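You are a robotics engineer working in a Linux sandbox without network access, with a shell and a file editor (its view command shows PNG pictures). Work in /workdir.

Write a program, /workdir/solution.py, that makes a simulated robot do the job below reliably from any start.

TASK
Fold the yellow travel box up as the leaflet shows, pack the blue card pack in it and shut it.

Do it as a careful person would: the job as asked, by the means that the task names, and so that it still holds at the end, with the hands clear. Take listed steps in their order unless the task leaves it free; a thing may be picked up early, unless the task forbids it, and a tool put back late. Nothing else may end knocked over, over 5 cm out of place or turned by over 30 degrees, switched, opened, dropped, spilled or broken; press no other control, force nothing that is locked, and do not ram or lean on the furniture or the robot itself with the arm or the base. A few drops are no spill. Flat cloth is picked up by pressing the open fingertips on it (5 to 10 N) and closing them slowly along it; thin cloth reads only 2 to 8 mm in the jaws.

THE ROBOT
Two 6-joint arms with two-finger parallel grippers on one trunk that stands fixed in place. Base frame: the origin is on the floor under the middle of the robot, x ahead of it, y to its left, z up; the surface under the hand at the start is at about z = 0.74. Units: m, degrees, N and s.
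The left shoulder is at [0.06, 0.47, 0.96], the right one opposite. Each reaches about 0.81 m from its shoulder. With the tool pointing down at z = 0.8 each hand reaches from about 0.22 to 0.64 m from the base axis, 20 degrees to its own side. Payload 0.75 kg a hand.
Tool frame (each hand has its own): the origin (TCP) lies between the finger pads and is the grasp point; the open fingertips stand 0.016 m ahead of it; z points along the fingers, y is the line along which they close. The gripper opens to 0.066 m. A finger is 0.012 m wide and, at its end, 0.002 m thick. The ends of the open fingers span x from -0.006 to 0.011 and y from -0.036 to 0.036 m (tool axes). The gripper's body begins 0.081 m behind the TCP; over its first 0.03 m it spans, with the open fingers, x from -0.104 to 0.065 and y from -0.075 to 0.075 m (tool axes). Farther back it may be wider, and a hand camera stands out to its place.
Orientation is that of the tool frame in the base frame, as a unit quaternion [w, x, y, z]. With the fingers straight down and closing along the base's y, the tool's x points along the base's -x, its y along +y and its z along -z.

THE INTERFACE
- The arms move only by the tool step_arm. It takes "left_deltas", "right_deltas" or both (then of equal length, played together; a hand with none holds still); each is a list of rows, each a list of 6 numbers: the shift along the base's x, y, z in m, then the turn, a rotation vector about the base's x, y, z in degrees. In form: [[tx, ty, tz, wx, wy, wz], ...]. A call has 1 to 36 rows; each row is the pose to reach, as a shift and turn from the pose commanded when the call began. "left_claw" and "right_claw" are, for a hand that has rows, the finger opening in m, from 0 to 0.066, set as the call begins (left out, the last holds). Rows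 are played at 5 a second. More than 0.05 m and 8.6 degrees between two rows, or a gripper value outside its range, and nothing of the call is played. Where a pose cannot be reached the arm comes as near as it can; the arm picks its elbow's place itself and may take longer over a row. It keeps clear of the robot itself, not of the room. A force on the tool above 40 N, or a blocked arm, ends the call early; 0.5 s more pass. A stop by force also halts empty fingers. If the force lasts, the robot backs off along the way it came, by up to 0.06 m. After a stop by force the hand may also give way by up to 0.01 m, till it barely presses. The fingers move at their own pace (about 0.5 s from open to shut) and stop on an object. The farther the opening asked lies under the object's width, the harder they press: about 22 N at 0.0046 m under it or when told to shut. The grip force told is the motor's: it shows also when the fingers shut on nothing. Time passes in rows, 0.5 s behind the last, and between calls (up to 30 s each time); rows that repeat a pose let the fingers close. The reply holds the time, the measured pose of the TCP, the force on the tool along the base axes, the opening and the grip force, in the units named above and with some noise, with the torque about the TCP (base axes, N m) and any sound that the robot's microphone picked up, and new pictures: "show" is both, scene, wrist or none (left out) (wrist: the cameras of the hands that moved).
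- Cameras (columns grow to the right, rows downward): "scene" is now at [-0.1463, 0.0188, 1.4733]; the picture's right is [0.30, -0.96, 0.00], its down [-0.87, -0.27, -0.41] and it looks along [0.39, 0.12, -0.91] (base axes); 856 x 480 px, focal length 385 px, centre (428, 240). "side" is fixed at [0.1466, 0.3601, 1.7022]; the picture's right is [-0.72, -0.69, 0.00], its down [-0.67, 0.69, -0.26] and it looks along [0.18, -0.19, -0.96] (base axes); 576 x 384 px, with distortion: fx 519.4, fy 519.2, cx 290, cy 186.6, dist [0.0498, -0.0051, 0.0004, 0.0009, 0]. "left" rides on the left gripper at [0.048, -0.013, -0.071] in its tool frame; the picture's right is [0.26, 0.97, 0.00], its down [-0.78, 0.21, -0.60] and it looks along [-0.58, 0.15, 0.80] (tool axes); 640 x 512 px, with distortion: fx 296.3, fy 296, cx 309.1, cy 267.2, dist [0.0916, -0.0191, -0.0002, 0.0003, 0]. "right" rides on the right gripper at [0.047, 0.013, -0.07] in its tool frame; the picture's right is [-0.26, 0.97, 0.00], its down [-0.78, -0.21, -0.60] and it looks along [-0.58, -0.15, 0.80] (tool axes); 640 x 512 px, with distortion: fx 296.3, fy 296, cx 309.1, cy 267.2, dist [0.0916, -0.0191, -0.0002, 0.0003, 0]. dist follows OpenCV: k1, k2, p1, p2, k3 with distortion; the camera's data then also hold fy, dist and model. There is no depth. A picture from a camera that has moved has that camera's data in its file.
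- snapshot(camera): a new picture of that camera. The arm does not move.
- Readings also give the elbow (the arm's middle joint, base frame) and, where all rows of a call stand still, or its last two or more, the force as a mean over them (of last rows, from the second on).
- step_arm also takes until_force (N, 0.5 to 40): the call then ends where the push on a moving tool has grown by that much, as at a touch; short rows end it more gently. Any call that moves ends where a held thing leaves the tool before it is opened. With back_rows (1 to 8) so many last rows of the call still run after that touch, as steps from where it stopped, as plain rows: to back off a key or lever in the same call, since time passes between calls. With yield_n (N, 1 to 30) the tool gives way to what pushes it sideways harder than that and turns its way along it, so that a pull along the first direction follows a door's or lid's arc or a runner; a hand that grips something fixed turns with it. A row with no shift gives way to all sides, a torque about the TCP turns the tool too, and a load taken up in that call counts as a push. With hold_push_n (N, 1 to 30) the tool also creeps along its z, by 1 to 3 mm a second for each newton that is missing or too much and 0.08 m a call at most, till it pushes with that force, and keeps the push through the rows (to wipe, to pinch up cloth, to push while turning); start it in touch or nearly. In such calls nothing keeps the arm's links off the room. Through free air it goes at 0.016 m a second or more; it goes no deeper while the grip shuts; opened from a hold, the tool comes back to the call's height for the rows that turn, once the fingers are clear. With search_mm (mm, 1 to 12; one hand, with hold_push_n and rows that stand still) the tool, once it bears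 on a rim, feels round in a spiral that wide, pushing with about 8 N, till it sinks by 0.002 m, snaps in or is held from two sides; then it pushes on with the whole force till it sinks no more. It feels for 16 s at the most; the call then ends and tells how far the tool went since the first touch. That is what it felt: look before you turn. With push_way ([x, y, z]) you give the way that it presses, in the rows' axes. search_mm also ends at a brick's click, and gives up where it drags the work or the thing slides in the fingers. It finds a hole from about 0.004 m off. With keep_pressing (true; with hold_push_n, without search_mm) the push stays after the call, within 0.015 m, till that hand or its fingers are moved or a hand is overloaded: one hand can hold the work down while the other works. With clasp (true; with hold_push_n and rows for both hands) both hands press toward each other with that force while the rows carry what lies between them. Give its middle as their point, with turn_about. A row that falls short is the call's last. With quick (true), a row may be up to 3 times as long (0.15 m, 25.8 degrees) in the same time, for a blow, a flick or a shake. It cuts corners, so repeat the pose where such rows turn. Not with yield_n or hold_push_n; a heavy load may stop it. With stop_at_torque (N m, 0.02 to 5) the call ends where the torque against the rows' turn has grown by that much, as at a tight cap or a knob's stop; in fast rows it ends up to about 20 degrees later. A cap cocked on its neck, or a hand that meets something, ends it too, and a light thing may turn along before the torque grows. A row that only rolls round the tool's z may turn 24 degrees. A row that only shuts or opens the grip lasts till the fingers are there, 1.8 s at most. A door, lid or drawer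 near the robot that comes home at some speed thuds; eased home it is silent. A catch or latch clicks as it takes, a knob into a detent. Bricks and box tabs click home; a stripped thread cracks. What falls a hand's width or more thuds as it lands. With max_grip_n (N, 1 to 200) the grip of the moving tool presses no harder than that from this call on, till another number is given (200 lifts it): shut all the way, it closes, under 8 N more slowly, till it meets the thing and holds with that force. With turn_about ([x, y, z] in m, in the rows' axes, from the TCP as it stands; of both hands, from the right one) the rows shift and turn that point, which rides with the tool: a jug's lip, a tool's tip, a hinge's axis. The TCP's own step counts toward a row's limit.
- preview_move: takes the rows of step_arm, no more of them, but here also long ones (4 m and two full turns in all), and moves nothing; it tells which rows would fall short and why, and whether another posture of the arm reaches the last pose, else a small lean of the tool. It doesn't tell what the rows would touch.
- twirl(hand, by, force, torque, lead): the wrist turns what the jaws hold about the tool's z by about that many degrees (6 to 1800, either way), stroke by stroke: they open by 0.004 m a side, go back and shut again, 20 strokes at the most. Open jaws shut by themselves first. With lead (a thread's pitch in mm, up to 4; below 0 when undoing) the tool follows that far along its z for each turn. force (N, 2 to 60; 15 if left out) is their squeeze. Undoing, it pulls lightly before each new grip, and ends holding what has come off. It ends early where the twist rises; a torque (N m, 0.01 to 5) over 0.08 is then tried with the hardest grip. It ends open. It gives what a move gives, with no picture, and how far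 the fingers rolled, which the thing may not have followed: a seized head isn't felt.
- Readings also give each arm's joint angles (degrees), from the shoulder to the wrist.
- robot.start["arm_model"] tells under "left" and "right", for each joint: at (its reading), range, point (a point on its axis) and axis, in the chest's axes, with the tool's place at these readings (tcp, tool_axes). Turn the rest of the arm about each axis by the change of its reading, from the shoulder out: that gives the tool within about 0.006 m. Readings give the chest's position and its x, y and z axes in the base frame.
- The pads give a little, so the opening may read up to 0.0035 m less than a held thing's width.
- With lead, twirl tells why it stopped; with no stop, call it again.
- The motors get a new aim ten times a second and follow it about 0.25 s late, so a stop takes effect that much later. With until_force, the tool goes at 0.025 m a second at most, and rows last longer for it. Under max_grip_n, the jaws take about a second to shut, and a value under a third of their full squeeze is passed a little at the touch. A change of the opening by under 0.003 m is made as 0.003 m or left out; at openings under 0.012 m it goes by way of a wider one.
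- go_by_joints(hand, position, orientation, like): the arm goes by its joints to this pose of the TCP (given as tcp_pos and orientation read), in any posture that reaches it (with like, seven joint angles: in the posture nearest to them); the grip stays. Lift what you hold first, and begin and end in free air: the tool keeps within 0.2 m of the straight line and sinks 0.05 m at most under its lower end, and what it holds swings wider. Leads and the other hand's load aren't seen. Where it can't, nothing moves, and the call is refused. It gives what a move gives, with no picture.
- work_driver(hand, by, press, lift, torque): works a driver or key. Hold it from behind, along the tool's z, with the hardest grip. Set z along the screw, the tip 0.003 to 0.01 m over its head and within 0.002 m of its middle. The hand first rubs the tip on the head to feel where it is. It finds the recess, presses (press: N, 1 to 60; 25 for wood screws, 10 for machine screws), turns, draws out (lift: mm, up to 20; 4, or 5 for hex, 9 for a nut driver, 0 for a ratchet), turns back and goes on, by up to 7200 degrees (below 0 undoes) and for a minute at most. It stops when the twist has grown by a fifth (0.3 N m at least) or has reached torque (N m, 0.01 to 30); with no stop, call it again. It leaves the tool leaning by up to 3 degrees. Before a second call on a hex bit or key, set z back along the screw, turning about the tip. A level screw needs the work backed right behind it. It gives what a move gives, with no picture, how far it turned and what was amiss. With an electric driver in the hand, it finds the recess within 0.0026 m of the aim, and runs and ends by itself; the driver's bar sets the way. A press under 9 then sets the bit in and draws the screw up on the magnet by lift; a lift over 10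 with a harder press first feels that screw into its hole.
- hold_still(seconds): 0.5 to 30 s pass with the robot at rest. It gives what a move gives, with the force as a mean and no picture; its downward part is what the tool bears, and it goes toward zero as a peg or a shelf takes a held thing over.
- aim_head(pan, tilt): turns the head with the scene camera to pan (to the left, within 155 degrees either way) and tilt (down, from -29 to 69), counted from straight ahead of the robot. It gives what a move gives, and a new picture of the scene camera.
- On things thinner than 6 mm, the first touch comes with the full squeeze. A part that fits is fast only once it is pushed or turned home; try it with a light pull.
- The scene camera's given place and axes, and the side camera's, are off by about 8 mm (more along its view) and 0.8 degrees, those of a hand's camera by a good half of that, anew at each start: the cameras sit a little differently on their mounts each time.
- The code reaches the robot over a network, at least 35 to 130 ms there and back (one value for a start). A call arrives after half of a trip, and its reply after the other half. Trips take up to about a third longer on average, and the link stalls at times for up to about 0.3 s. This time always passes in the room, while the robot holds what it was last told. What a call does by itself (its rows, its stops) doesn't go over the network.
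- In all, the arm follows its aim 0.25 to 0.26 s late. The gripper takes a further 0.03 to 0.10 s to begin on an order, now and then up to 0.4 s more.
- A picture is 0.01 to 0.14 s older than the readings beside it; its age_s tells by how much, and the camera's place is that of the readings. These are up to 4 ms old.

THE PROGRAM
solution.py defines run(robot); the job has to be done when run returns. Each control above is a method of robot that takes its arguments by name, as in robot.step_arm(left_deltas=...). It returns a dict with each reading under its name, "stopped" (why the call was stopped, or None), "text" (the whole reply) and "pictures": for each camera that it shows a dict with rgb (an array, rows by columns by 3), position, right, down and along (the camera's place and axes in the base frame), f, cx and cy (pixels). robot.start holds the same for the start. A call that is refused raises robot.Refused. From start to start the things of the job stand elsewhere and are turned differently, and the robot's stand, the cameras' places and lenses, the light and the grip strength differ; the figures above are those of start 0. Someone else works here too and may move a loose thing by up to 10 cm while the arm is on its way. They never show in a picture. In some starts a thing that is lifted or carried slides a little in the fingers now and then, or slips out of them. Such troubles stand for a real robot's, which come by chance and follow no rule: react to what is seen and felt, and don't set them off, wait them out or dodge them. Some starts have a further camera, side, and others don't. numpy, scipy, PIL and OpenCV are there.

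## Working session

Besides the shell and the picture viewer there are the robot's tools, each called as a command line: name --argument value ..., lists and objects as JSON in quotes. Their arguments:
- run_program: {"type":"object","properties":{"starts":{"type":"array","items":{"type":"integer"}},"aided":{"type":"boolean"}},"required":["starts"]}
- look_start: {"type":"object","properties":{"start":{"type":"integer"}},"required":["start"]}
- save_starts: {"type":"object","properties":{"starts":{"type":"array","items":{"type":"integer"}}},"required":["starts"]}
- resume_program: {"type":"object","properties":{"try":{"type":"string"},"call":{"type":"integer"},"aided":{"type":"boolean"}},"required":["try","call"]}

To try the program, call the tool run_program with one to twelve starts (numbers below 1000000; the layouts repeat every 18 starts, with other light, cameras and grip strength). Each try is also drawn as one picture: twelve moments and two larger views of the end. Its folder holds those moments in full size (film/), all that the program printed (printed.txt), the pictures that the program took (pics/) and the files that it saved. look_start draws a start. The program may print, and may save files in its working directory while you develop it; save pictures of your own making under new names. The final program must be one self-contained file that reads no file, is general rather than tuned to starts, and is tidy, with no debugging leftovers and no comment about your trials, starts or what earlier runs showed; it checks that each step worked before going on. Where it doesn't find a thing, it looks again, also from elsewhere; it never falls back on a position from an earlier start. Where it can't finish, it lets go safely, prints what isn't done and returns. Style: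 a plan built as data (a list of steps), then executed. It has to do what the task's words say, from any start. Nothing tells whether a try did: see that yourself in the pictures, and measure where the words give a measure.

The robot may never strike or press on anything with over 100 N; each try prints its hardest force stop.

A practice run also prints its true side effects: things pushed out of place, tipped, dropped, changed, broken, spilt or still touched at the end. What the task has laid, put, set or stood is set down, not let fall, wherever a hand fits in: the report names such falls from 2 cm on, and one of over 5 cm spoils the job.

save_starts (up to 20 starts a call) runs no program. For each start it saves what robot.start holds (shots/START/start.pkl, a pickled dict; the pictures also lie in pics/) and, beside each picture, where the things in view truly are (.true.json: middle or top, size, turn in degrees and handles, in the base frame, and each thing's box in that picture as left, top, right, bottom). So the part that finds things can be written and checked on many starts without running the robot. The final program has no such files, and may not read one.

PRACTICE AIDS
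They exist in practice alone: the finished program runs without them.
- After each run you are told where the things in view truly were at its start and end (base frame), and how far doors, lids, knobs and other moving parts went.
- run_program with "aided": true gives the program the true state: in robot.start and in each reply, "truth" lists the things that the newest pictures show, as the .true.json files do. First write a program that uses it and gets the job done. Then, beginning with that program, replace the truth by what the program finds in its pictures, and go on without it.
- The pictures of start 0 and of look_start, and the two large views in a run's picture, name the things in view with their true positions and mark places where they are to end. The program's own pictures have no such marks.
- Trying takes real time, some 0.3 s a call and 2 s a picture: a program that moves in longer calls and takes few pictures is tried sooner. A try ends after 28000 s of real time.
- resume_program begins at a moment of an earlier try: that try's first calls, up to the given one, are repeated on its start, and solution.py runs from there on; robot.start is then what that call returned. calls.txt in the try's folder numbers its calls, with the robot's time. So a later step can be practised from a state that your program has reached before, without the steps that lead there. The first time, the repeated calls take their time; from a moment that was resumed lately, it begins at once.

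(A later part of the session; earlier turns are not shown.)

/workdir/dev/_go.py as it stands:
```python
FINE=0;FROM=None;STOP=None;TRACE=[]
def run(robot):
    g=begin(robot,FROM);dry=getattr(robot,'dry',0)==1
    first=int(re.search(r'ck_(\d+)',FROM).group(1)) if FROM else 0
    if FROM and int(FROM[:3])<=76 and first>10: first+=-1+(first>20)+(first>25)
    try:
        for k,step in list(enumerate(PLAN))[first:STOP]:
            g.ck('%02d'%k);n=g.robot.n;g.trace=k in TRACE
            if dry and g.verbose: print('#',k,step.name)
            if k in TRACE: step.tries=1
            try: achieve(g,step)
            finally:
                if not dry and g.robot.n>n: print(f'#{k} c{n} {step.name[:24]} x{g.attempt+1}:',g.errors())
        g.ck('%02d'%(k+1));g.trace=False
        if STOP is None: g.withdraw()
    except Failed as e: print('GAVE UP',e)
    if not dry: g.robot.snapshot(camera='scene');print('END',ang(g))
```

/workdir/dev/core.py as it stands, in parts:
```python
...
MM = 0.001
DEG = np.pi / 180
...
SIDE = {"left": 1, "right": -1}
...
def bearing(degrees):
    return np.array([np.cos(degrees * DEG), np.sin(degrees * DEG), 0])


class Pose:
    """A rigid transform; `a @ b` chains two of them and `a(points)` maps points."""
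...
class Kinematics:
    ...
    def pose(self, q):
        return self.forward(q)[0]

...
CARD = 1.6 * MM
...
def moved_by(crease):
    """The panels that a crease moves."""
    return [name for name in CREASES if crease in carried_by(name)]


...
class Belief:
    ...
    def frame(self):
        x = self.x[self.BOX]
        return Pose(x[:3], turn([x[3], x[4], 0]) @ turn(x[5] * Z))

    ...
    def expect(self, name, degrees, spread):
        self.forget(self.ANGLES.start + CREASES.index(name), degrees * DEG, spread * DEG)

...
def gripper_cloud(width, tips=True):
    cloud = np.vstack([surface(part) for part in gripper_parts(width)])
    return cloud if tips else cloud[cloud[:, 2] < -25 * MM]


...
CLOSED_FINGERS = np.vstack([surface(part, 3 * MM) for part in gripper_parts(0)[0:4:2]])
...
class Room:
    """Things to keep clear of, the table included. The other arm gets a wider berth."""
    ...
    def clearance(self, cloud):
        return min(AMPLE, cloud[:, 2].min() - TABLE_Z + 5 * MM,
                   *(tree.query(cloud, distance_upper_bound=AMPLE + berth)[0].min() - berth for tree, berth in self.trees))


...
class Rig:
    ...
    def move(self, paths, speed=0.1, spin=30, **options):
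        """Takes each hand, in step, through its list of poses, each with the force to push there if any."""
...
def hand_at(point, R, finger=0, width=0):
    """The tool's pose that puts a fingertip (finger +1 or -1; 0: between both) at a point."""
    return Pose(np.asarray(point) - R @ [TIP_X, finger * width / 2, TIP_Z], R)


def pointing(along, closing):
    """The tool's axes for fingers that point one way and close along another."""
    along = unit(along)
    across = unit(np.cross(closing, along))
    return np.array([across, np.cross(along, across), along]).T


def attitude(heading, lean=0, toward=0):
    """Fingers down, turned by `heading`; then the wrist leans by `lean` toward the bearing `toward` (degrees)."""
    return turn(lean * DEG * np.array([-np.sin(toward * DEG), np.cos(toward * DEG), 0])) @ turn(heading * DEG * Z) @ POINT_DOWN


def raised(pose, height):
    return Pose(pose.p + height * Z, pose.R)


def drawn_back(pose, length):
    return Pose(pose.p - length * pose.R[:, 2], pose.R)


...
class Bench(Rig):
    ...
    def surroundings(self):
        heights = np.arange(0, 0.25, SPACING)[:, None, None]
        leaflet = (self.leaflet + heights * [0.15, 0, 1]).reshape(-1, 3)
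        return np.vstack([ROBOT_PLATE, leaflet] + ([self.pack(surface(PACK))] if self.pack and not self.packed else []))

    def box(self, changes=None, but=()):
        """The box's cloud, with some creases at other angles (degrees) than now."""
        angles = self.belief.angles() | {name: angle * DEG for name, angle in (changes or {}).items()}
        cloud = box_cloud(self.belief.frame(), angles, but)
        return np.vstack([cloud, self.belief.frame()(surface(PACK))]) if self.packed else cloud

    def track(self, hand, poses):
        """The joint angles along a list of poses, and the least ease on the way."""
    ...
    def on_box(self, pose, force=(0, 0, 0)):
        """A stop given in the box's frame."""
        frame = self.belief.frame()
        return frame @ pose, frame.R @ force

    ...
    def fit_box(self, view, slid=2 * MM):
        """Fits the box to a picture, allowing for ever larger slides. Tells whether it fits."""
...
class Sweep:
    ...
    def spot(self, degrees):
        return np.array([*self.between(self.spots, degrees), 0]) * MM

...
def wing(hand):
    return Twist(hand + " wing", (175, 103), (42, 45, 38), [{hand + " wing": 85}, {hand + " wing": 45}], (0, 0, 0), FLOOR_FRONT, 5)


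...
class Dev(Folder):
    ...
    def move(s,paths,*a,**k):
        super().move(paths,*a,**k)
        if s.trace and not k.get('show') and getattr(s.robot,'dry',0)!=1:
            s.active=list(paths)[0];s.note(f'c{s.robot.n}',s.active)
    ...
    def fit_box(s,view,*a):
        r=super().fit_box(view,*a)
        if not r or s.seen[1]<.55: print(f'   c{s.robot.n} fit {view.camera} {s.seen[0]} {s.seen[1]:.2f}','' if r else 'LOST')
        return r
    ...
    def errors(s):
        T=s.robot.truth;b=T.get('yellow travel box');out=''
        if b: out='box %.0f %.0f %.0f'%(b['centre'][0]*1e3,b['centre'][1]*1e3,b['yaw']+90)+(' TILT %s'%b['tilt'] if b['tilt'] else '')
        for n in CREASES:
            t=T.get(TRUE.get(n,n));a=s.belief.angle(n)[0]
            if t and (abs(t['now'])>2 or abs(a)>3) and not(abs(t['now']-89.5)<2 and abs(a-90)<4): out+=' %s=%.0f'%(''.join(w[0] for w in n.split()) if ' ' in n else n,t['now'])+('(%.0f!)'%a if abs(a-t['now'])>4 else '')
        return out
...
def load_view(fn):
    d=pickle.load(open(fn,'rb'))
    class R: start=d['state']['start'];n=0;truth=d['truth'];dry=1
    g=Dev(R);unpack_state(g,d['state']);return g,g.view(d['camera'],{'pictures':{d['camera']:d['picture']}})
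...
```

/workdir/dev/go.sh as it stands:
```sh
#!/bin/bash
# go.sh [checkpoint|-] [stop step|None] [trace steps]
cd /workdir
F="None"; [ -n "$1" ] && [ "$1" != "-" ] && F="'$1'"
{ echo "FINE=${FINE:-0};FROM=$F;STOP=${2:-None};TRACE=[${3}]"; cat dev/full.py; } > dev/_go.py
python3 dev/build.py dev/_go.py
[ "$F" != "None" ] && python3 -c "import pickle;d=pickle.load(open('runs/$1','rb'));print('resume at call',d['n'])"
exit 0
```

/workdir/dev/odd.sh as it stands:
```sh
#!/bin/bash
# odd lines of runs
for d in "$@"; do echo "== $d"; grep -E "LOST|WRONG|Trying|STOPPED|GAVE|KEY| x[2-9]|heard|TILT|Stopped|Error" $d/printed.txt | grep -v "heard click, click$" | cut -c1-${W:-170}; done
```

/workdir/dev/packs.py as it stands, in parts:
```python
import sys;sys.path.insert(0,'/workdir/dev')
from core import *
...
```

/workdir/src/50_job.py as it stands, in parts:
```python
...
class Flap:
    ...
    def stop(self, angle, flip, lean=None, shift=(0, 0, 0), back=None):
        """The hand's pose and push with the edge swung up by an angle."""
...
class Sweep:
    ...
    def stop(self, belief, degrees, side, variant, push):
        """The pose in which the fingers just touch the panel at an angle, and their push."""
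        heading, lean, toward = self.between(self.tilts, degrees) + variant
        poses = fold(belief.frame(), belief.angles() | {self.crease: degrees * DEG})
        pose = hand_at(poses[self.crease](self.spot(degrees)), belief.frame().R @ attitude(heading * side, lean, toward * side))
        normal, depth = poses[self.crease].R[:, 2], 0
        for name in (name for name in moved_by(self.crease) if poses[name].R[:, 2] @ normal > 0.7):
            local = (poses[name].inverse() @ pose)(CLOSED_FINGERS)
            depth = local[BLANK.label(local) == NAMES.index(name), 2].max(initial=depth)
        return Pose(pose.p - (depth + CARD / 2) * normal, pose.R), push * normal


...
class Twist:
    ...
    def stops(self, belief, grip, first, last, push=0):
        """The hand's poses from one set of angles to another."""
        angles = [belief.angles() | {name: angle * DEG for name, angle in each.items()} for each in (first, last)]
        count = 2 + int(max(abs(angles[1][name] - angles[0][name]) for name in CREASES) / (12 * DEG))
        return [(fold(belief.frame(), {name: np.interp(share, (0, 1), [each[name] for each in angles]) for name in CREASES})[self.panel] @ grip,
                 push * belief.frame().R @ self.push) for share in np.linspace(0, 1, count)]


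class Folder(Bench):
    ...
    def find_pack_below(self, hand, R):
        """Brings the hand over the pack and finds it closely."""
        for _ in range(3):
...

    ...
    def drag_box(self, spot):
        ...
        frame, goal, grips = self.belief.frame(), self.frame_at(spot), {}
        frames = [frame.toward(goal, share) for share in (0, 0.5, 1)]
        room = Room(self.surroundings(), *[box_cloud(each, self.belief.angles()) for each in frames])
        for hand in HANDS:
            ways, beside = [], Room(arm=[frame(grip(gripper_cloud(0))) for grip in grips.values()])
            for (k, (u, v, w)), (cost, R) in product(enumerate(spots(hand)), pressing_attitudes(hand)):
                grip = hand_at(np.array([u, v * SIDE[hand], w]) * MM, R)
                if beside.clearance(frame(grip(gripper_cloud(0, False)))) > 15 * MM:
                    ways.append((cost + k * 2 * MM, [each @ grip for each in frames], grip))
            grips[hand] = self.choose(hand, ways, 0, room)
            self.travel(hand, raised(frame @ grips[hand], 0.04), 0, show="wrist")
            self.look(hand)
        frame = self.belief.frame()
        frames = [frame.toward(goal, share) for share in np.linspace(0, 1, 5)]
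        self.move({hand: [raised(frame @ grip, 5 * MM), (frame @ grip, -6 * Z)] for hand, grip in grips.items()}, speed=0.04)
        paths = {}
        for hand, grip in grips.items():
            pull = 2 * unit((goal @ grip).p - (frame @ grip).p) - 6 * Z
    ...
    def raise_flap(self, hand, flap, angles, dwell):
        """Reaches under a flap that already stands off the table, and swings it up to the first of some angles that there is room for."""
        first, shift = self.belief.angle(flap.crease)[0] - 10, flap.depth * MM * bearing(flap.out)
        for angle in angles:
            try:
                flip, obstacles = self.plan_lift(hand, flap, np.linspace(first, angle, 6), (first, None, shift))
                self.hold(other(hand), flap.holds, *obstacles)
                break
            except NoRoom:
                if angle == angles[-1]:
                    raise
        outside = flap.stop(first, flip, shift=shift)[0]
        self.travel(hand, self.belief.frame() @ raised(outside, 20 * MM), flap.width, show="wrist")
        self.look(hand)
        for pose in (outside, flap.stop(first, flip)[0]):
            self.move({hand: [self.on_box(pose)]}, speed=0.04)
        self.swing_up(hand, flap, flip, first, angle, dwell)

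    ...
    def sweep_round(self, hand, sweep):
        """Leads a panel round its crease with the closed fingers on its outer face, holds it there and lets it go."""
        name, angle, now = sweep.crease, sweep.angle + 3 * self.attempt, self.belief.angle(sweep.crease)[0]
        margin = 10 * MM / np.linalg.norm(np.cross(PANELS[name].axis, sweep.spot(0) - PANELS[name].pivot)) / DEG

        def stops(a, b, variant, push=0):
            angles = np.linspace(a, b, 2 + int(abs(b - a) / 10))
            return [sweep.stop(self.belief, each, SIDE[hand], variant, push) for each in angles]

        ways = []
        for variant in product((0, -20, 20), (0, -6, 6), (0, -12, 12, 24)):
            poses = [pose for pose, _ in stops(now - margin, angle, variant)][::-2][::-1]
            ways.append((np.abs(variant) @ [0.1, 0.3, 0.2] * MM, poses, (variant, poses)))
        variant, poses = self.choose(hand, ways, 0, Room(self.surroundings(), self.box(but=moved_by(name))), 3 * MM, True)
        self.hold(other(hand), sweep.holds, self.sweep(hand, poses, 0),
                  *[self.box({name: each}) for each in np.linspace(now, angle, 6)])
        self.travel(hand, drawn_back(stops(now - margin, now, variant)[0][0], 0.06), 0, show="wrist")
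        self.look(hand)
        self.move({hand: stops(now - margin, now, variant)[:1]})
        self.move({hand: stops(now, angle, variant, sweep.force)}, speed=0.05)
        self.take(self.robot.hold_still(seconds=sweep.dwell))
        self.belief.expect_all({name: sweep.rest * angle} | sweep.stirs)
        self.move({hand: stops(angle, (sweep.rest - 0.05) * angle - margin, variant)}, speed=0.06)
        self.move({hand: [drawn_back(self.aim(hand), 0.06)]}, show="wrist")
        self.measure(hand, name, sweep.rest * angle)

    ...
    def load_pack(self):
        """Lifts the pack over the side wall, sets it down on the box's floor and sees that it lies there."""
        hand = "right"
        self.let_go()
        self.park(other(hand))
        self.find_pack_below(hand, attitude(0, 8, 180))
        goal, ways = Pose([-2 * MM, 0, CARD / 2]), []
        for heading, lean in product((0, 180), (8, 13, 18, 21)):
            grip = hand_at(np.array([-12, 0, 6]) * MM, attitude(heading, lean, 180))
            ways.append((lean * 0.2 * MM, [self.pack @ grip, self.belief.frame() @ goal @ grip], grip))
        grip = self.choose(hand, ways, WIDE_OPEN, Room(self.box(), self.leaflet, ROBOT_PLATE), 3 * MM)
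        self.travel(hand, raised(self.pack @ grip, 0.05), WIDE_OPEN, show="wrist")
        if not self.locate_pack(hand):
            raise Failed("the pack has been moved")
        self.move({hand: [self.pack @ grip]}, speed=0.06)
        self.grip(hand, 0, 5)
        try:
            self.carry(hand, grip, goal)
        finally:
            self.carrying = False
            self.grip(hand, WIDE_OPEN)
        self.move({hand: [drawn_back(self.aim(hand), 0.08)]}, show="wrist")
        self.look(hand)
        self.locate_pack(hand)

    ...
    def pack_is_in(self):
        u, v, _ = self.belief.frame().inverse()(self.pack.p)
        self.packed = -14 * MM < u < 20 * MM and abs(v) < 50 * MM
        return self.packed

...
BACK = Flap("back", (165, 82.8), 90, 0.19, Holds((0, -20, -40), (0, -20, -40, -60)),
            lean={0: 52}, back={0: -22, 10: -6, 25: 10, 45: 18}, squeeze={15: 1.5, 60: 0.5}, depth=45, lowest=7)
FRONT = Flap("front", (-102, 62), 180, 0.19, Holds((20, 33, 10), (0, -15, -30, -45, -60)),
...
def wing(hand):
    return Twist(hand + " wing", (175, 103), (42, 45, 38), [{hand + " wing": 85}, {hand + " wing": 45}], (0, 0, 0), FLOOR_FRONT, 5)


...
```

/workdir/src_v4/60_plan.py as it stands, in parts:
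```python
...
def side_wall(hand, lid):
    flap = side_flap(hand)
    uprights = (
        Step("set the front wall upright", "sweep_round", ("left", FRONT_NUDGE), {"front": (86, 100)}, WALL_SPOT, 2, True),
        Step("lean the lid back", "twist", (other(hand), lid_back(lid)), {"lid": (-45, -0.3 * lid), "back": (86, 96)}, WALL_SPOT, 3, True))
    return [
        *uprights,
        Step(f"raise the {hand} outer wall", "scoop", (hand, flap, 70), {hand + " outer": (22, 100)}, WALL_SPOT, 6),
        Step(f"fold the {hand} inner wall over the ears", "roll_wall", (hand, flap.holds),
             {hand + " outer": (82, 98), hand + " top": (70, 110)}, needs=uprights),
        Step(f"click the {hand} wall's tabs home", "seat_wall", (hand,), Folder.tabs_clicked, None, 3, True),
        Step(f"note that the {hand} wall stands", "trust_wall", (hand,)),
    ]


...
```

View /tmp/b.png

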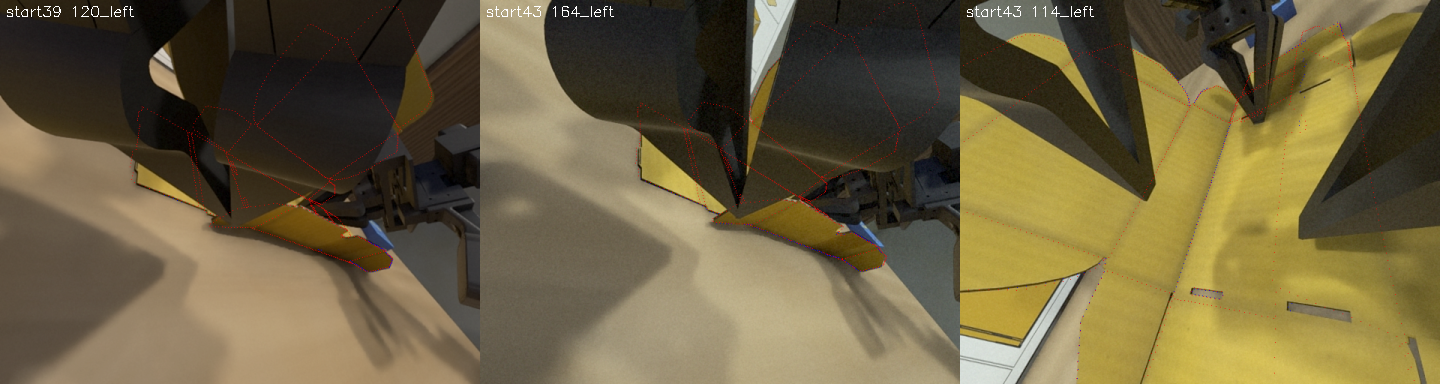

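```bash
cd /workdir; python3 - <<'E'
import sys
sys.path.insert(0,'/workdir/dev');from sub import *
sub('src/50_job.py',"""        return Pose(pose.p - (depth + CARD / 2) * normal, pose.R), push * normal
""","""        pose = Pose(pose.p - (depth + CARD / 2) * normal, pose.R)
        return raised(pose, max(0, belief.frame().p[2] + 3 * MM - pose(CLOSED_FINGERS)[:, 2].min())), push * normal
""")
sub('src/50_job.py',"""        self.move({hand: stops(now - margin, now, variant)[:1]})
""","""        self.move({hand: stops(now - margin, now, variant)[:1]}, speed=0.06)
""")
sub('src/50_job.py',"""        self.find_pack_below(hand, attitude(0, 8, 180))
""","""        self.find_pack_below(hand, attitude(0, 8, 180))
        if self.pack_is_in():
            return
""")
sub('src/50_job.py',"-14 * MM < u < 20 * MM","-16 * MM < u < 24 * MM")
E
FINE=4 dev/go.sh 087_start38/ck_05.pkl 6 5
```

```text
resume at call 47
```

resume_program --try "087_start38" --call 47 --aided true

```text
start 38: the program ran to its end; ended at 192 s after 34 calls; force stops 0; side effects: travel box is still touched; picture: runs/088_start38/film.png
truly, at the start (base frame, m): yellow travel box middle [0.379, 0.239, 0.741], turned -58.0 degrees; blue card pack middle [0.422, -0.052, 0.752], turned -74.0 degrees; yellow travel box inside top [0.382, 0.241, 0.742], turned -58.0 degrees; yellow travel box right front ear middle [0.372, 0.102, 0.741], turned to -0.0 degrees (shut 90.0, open 0.0); yellow travel box right inner wall middle [0.466, 0.099, 0.741], turned to 0.0 degrees (shut 90.0, open 0.0); yellow travel box left wall top middle [0.304, 0.358, 0.741], turned to 0.0 degrees (shut 90.0, open 0.0); yellow travel box left inner wall middle [0.291, 0.38, 0.741], turned to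 0.0 degrees (shut 90.0, open 0.0); yellow travel box left outer wall middle [0.318, 0.336, 0.741], turned to -0.0 degrees (shut 90.0, open 0.0); yellow travel box right wall top middle [0.453, 0.12, 0.741], turned to 0.0 degrees (shut 90.0, open 0.0); yellow travel box left front ear middle [0.253, 0.293, 0.741], turned to -0.0 degrees (shut 90.0, open 0.0); yellow travel box right outer wall middle [0.439, 0.142, 0.741], turned to 0.0 degrees (shut 90.0, open 0.0); yellow travel box left back ear middle [0.385, 0.376, 0.741], turned to 0.0 degrees (shut 90.0, open 0.0); yellow travel box front wall middle [0.311, 0.197, 0.741], turned to 0.0 degrees (shut 90.0, open 0.0); yellow travel box back wall middle [0.446, 0.281, 0.741], turned to -0.0 degrees (shut 90.0, open 0.0); yellow travel box left lid wing middle [0.462, 0.409, 0.741], turned to 0.0 degrees (shut 90.0, open 0.0); yellow travel box right back ear middle [0.504, 0.185, 0.741], turned to 0.0 degrees (shut 90.0, open 0.0)
truly, at the end (base frame, m): yellow travel box middle [0.346, 0.067, 0.741], turned -89.0 degrees; blue card pack middle [0.432, -0.287, 0.752], turned -75.0 degrees; yellow travel box inside top [0.35, 0.067, 0.742], turned -89.0 degrees; yellow travel box left lid wing middle [0.458, 0.167, 0.829], turned to 25.5 degrees (shut 90.0, open 0.0); yellow travel box front wall middle [0.267, 0.066, 0.741], turned to 0.5 degrees (shut 90.0, open 0.0); yellow travel box back wall middle [0.417, 0.068, 0.76], turned to 52.2 degrees (shut 90.0, open 0.0); yellow travel box right outer wall middle [0.348, -0.048, 0.741], turned to 0.3 degrees (shut 90.0, open 0.0); yellow travel box left outer wall middle [0.345, 0.181, 0.741], turned to 0.0 degrees (shut 90.0, open 0.0); yellow travel box right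 front ear middle [0.27, -0.047, 0.741], turned to 0.0 degrees (shut 90.0, open 0.0); yellow travel box left back ear middle [0.414, 0.181, 0.758], turned to 0.1 degrees (shut 90.0, open 0.0); yellow travel box right back ear middle [0.417, -0.045, 0.758], turned to 0.1 degrees (shut 90.0, open 0.0); yellow travel box left front ear middle [0.267, 0.178, 0.741], turned to 0.0 degrees (shut 90.0, open 0.0); yellow travel box tuck flap middle [0.509, 0.069, 0.882], turned to 0.1 degrees (shut 90.0, open 0.0); yellow travel box right wall top middle [0.348, -0.073, 0.741], turned to -0.0 degrees (shut 90.0, open 0.0); yellow travel box lid middle [0.464, 0.069, 0.822], turned to 0.9 degrees (shut 90.0, open 0.0); yellow travel box left wall top middle [0.344, 0.207, 0.741], turned to -0.1 degrees (shut 90.0, open 0.0)
truly, parts that move: yellow travel box right front ear turns from 90 (shut) to 0 (open) degrees: -0 at the start, -0 to -0 on the way, 0 at the end; yellow travel box right inner wall turns from 90 (shut) to 0 (open) degrees: 0 at the start, 0 to 0.3 on the way, 0 at the end; yellow travel box left wall top turns from 90 (shut) to 0 (open) degrees: 0 at the start, -0.2 to 0 on the way, -0.1 at the end; yellow travel box left inner wall turns from 90 (shut) to 0 (open) degrees: 0 at the start, 0 to 0.2 on the way, 0.1 at the end; yellow travel box left outer wall turns from 90 (shut) to 0 (open) degrees: -0 at the start, -0 to -0 on the way, 0 at the end; yellow travel box right wall top turns from 90 (shut) to 0 (open) degrees: 0 at the start, -0.2 to 0 on the way, -0 at the end; yellow travel box left front ear turns from 90 (shut) to 0 (open) degrees: -0 at the start, -0 to -0 on the way, 0 at the end; yellow travel box right outer wall turns from 90 (shut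) to 0 (open) degrees: 0 at the start, 0 to 0.3 on the way, 0.3 at the end
[0] c48 r: tip [158. -10.  22.] f [ 4.  5. -2.] w0  box 345 68 3 t0 lw=25
[1] c51 r: tip [-3. -1.  2.] f [-4. -6. 10.] w0  box 346 71 3 t0 
[2] c53 r: tip [-3. -1.  2.] f [ 3.  7. 13.] w0  box 346 71 3 t0 
[3] c56 l: tip [168. 147.   7.] f [-3.  1.  2.] w66 | hold [-1.  2.  2.] [ 3.  7. 12.] box 346 71 3 t0 
[4] c58 l: tip [168. 103.   6.] f [-4.  2.  1.] w66 | hold [-1.  2.  2.] [ 4.  7. 13.] box 346 70 3 t0 lw=29
[5] c60. l: tip [163.  95.  17.] f [ 4. -0. -3.] w66 | hold [-4.  6.  1.] [ 2.  6. 14.] box 346 70 3 t0 back=4 lw=38 lid=2
[6] c62. l: tip [159.  85.  31.] f [ 5.  2. -3.] w66 | hold [-4.  5.  1.] [ 1.  2. 15.] box 346 68 2 t0 back=11 lw=44 lid=6
[7] c65. l: tip [146.  83.  59.] f [ 7.  3. -2.] w66 | hold [-4.  4.  1.] [-0.  1. 16.] box 346 67 1 t0 back=25 lid=11
[8] c67. l: tip [127.  75.  72.] f [ 4.  1. -2.] w66 | hold [-4.  3.  1.] [-1.  1. 16.] box 346 67 1 t0 back=43 lw=29 lid=9
[9] c69. l: tip [109.  73.  83.] f [ 4.  1. -3.] w66 | hold [-4.  3.  1.] [ 1.  2. 16.] box 346 67 1 t0 back=56 lw=26
[10] c71. l: tip [94. 72. 89.] f [ 5.  0. -1.] w66 | hold [-4.  3.  1.] [-0.  1. 16.] box 346 67 1 t0 back=66
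[11] c73. l: tip [74. 71. 93.] f [ 4. -1. -1.] w66 | hold [-4.  4.  1.] [ 1.  2. 16.] box 346 67 1 t0 back=78 lid=8
[12] c78 l: tip [129.  70.  62.] f [-3.  2.  1.] w66 | hold [-4.  3.  1.] [-1.  1. 16.] box 346 67 1 t0 back=52 lid=1
   c80 back: exp 59 got 54 true 52 (calls 0 left lead 245)
#5 c47 raise the back wall x1: box 346 67 1 back=52 lw=26
END box [0.346, 0.067, 0.741] 1 t0 back=52 front=0 lw=26 lid=1
```

```bash
cd /workdir; python3 - <<'E'
import sys
sys.path.insert(0,'/workdir/dev');from sub import *
sub('src/50_job.py',"back={0: -22, 10: -6, 25: 10, 45: 18}, squeeze={15: 1.5, 60: 0.5}, depth=45, lowest=7)","back={0: 1, 10: 8, 25: 13, 45: 18}, squeeze={15: 1.5, 60: 0.5}, depth=50, lowest=2)")
sub('src/50_job.py',"""        for pose in (outside, flap.stop(first, flip)[0]):
            self.move({hand: [self.on_box(pose)]}, speed=0.04)
""","""        for pose in (raised(outside, 3 * MM), flap.stop(first, flip)[0]):
            self.move({hand: [self.on_box(pose)]}, speed=0.03)
""")
E
FINE=6 dev/go.sh 087_start38/ck_05.pkl 6 5
```

```text
resume at call 47
```

resume_program --try "087_start38" --call 47 --aided true

```text
start 38: the program ran to its end; ended at 191 s after 28 calls; force stops 0; side effects: travel box is still touched; picture: runs/089_start38/film.png
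truly, at the start (base frame, m): yellow travel box middle [0.379, 0.239, 0.741], turned -58.0 degrees; blue card pack middle [0.422, -0.052, 0.752], turned -74.0 degrees; yellow travel box inside top [0.382, 0.241, 0.742], turned -58.0 degrees; yellow travel box right front ear middle [0.372, 0.102, 0.741], turned to -0.0 degrees (shut 90.0, open 0.0); yellow travel box right inner wall middle [0.466, 0.099, 0.741], turned to 0.0 degrees (shut 90.0, open 0.0); yellow travel box left wall top middle [0.304, 0.358, 0.741], turned to 0.0 degrees (shut 90.0, open 0.0); yellow travel box left inner wall middle [0.291, 0.38, 0.741], turned to 0.0 degrees (shut 90.0, open 0.0); yellow travel box left outer wall middle [0.318, 0.336, 0.741], turned to -0.0 degrees (shut 90.0, open 0.0); yellow travel box right wall top middle [0.453, 0.12, 0.741], turned to 0.0 degrees (shut 90.0, open 0.0); yellow travel box left front ear middle [0.253, 0.293, 0.741], turned to -0.0 degrees (shut 90.0, open 0.0); yellow travel box right outer wall middle [0.439, 0.142, 0.741], turned to 0.0 degrees (shut 90.0, open 0.0); yellow travel box left back ear middle [0.385, 0.376, 0.741], turned to 0.0 degrees (shut 90.0, open 0.0); yellow travel box front wall middle [0.311, 0.197, 0.741], turned to 0.0 degrees (shut 90.0, open 0.0); yellow travel box back wall middle [0.446, 0.281, 0.741], turned to -0.0 degrees (shut 90.0, open 0.0); yellow travel box left lid wing middle [0.462, 0.409, 0.741], turned to 0.0 degrees (shut 90.0, open 0.0); yellow travel box right back ear middle [0.504, 0.185, 0.741], turned to 0.0 degrees (shut 90.0, open 0.0)
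truly, at the end (base frame, m): yellow travel box middle [0.345, 0.069, 0.741], turned -87.0 degrees; blue card pack middle [0.432, -0.287, 0.752], turned -75.0 degrees; yellow travel box inside top [0.349, 0.069, 0.742], turned -87.0 degrees; yellow travel box left lid wing middle [0.455, 0.173, 0.828], turned to 25.5 degrees (shut 90.0, open 0.0); yellow travel box front wall middle [0.266, 0.065, 0.741], turned to 0.2 degrees (shut 90.0, open 0.0); yellow travel box back wall middle [0.416, 0.073, 0.759], turned to 51.5 degrees (shut 90.0, open 0.0); yellow travel box right outer wall middle [0.351, -0.045, 0.741], turned to 0.0 degrees (shut 90.0, open 0.0); yellow travel box left outer wall middle [0.34, 0.184, 0.741], turned to 0.1 degrees (shut 90.0, open 0.0); yellow travel box right front ear middle [0.273, -0.047, 0.741], turned to 0.1 degrees (shut 90.0, open 0.0); yellow travel box tuck flap middle [0.51, 0.077, 0.881], turned to 0.1 degrees (shut 90.0, open 0.0); yellow travel box right back ear middle [0.421, -0.04, 0.758], turned to 0.1 degrees (shut 90.0, open 0.0); yellow travel box left back ear middle [0.409, 0.185, 0.758], turned to 0.2 degrees (shut 90.0, open 0.0); yellow travel box left front ear middle [0.262, 0.178, 0.741], turned to 0.0 degrees (shut 90.0, open 0.0); yellow travel box right wall top middle [0.353, -0.071, 0.741], turned to -0.0 degrees (shut 90.0, open 0.0); yellow travel box lid middle [0.464, 0.075, 0.821], turned to 0.9 degrees (shut 90.0, open 0.0); yellow travel box left wall top middle [0.338, 0.209, 0.741], turned to -0.1 degrees (shut 90.0, open 0.0)
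truly, parts that move: yellow travel box right front ear turns from 90 (shut) to 0 (open) degrees: -0 at the start, -0 to 0.1 on the way, 0.1 at the end; yellow travel box right inner wall turns from 90 (shut) to 0 (open) degrees: 0 at the start, 0 to 0 on the way, 0 at the end; yellow travel box left wall top turns from 90 (shut) to 0 (open) degrees: 0 at the start, -0.1 to 0 on the way, -0.1 at the end; yellow travel box left inner wall turns from 90 (shut) to 0 (open) degrees: 0 at the start, 0 to 0.1 on the way, 0.1 at the end; yellow travel box left outer wall turns from 90 (shut) to 0 (open) degrees: -0 at the start, -0 to 0.2 on the way, 0.1 at the end; yellow travel box right wall top turns from 90 (shut) to 0 (open) degrees: 0 at the start, 0 to 0 on the way, -0 at the end; yellow travel box left front ear turns from 90 (shut) to 0 (open) degrees: -0 at the start, -0 to -0 on the way, 0 at the end; yellow travel box right outer wall turns from 90 (shut) to 0 (open) degrees: 0 at the start, 0 to 0 on the way, 0 at the end
[0] c48 r: tip [159. -10.  23.] f [ 4.  5. -2.] w0  box 345 69 3 t0 lw=25
[1] c51 r: tip [-5.  3.  2.] f [-4. -6. 10.] w0  box 346 71 3 t0 
[2] c53 r: tip [-6.  3.  1.] f [ 4.  6. 13.] w0  box 346 71 3 t0 
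[3] c56 l: tip [169. 132.   5.] f [-3.  1.  2.] w66 | hold [-4.  6.  1.] [ 3.  5. 13.] box 346 71 3 t0 
[4] c58 l: tip [169.  86.   1.] f [-4.  3.  2.] w66 | hold [-4.  5.  1.] [ 2.  5. 14.] box 346 70 3 t0 back=2 lw=33
[5] c60. l: tip [158.  76.  18.] f [ 4.  1. -4.] w66 | hold [-4.  5.  1.] [ 1.  5. 15.] box 346 70 3 t0 back=11 lw=31 lid=5
[6] c63. l: tip [133.  73.  64.] f [ 6.  1. -3.] w66 | hold [-4.  5.  1.] [ 2.  3. 15.] box 346 70 3 t0 back=39 lw=26 lid=8
[7] c65. l: tip [106.  70.  83.] f [ 5. -1. -1.] w66 | hold [-4.  5.  1.] [ 2.  4. 15.] box 346 70 3 t0 back=58
[8] c67. l: tip [83. 69. 91.] f [ 3. -2. -1.] w66 | hold [-4.  5.  1.] [ 2.  4. 15.] box 346 70 3 t0 back=72
[9] c72 l: tip [128.  71.  62.] f [-3.  1.  1.] w66 | hold [-4.  4.  1.] [ 1.  3. 15.] box 345 69 3 t0 back=52 lid=1
   c74 back: exp 59 got 53 true 52 (calls 0 left lead 208)
#5 c47 raise the back wall x1: box 345 69 3 back=52 lw=26
END box [0.345, 0.069, 0.741] 3 t0 back=52 lw=26 lid=1
```

```bash
cd /workdir; cat > /tmp/p.py <<'E'
import sys;sys.path.insert(0,'/workdir/dev')
from core import *
for fn in ['087_start42/views/294_right','087_start43/views/398_right']:
  g,v=load_view(glob.glob('/workdir/runs/'+fn+'*')[0]);g.fit_box(v);print(fn,g.errors())
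  for lid in (-5,-10,-15,-22,-28):
    g.belief.expect('lid',lid,1)
    for hand in ('left','right'):
        tw=wing(hand);side=SIDE[hand];room=Room(g.surroundings(), g.box(but=moved_by("lid")));out=''
        g.belief.expect(hand+' wing',15 if hand=='left' else 0,1)
        for slant,flip in product((30,38,42,45,52),(1,-1)):
            grip = hand_at(np.array([tw.spot[0], tw.spot[1] * side, 0]) * MM, pointing(bearing(-side * (90 + slant)), flip * Z))
            poses = [pose for a, b in zip([{}] + tw.path, tw.path[:-1]) for pose, _ in tw.stops(g.belief, grip, a, b)]
            poses=[drawn_back(poses[0], 0.07)] + poses
            clear=min(room.clearance(p(gripper_cloud(.04,False))) for p in poses);route,ease=g.track(hand,poses)
            if ease>=0: out+=' %d/%d: c%.0f e%.0f'%(slant,flip,clear*1e3,ease/DEG)
        print(lid,hand,out)
E
python3 /tmp/p.py; grep -n "class Kinematics" -A75 src/10_geometry.py | grep -n "def ease" -A8
```

```text
087_start42/views/294_right box 359 30 0 lid=-9 li=92 lw=16 ri=92 rw=45
-5 left  52/-1: c25 e6
-5 right  52/1: c25 e10
-10 left  45/-1: c25 e1 52/-1: c25 e12
-10 right  42/1: c25 e1 45/1: c25 e5 52/1: c25 e17
-15 left  42/-1: c25 e4 45/-1: c25 e8 52/-1: c25 e19
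-15 right  38/1: c25 e1 42/1: c25 e7 45/1: c25 e12 52/1: c25 e23
-22 left  38/-1: c25 e8 42/-1: c25 e14 45/-1: c25 e18 52/-1: c25 e29
-22 right  38/1: c25 e9 42/1: c25 e16 45/1: c25 e21 52/1: c25 e27
-28 left  30/-1: c25 e3 38/-1: c25 e16 42/-1: c25 e22 45/-1: c25 e27 52/-1: c25 e34
-28 right  30/1: c25 e5 38/1: c25 e18 42/1: c25 e24 45/1: c25 e23 52/1: c25 e21
087_start43/views/398_right box 365 29 0 lid=-23 li=92 lw=15 rw=45
-5 left  52/-1: c25 e5
-5 right  52/1: c25 e9
-10 left  45/-1: c25 e0 52/-1: c25 e12
-10 right  45/1: c25 e4 52/1: c25 e16
-15 left  42/-1: c25 e3 45/-1: c25 e8 52/-1: c25 e19
-15 right  38/1: c25 e0 42/1: c25 e6 45/1: c25 e11 52/1: c25 e22
-22 left  38/-1: c25 e8 42/-1: c25 e13 45/-1: c25 e18 52/-1: c25 e29
-22 right  38/1: c25 e9 42/1: c25 e15 45/1: c25 e20 52/1: c25 e28
-28 left  30/-1: c25 e3 38/-1: c25 e15 42/-1: c25 e22 45/-1: c25 e26 52/-1: c25 e35
-28 right  30/1: c25 e3 38/1: c25 e17 42/1: c25 e23 45/1: c25 e25 52/1: c25 e23
56:139-    def ease(self, q):
57-140-        """How far the joints are from their limits, from a straight wrist and from a stretched elbow."""
58-141-        return min((self.range[:, 1] - q).min(), (q - self.range[:, 0]).min(), q[4] - 10 * DEG, q[2] - 20 * DEG)
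59-142-
60-143-    def gravity(self, q):
61-144-        """Roughly the torque of the arm's weight on each joint (N m)."""
62-145-        pose, axes, points = self.forward(q)
63-146-        masses = [(1, 0.8, (points[1] + points[2]) / 2), (2, 0.35, 0.7 * points[2] + 0.3 * points[4]),
64-147-                  (3, 0.4, 0.25 * points[2] + 0.75 * points[4]), (4, 0.1, points[4]),
```

```bash
cd /workdir; python3 - <<'E'
import sys
sys.path.insert(0,'/workdir/dev');from sub import *
sub('src/50_job.py',"(175, 103), (42, 45, 38),","(175, 103), (42, 45, 38, 52, 58),")
sub('src/60_plan.py','{"lid": (-45, -0.3 * lid), "back": (86, 96)}','{"lid": (-45, 6 - 0.55 * lid), "back": (86, 96)}')
sub('src/50_job.py',"""                    ways.append((cost + k * 2 * MM, [each @ grip for each in frames], grip))
""","""                    poses = [each @ grip for each in frames]
                    ways.append((cost + k * 2 * MM, [raised(poses[0], 0.04), *poses, raised(poses[-1], 0.07)], grip))
""")
sub('dev/full.py',"""    first=int(""","""    if not FROM and not dry: sys.stdout=open('log.txt','w',buffering=1)
    first=int(""")
sub('dev/full.py',"def run(robot):","import sys\ndef run(robot):")
sub('dev/full.py',"""    except Failed as e: print('GAVE UP',e)
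""","""    except Failed as e: print('GAVE UP',e);print('GAVE UP',e,file=sys.__stdout__)
""")
open('dev/odd.sh','w').write('''#!/bin/bash
for d in "$@"; do echo "== $d"; cat $d/printed.txt $(ls $d/log.txt 2>/dev/null) | grep -E "LOST|WRONG|Trying|Going|STOPPED|GAVE|KEY| x[2-9]|heard|TILT|Stopped|Error|END" | grep -v "heard click, click$" | cut -c1-${W:-170}; done
''')
E
dev/go.sh - None; timeout 560 python3 -u dev/dry.py dev/_go.py 0 2 | tail -12; dev/go.sh - None
```

```text
   WARN call 43 plate right 9
   WARN call 44 plate right 9
   WARN call 52 plate right 10
   WARN call 115 plate left 11
   WARN call 116 plate left 2
   WARN call 130 plate right 2
   WARN call 131 plate right 1
   WARN call 327 hands 12
   calls 369 robot time 1055 cpu 122
== layout 2
   WARN call 312 hands 12
   calls 354 robot time 1000 cpu 112
```

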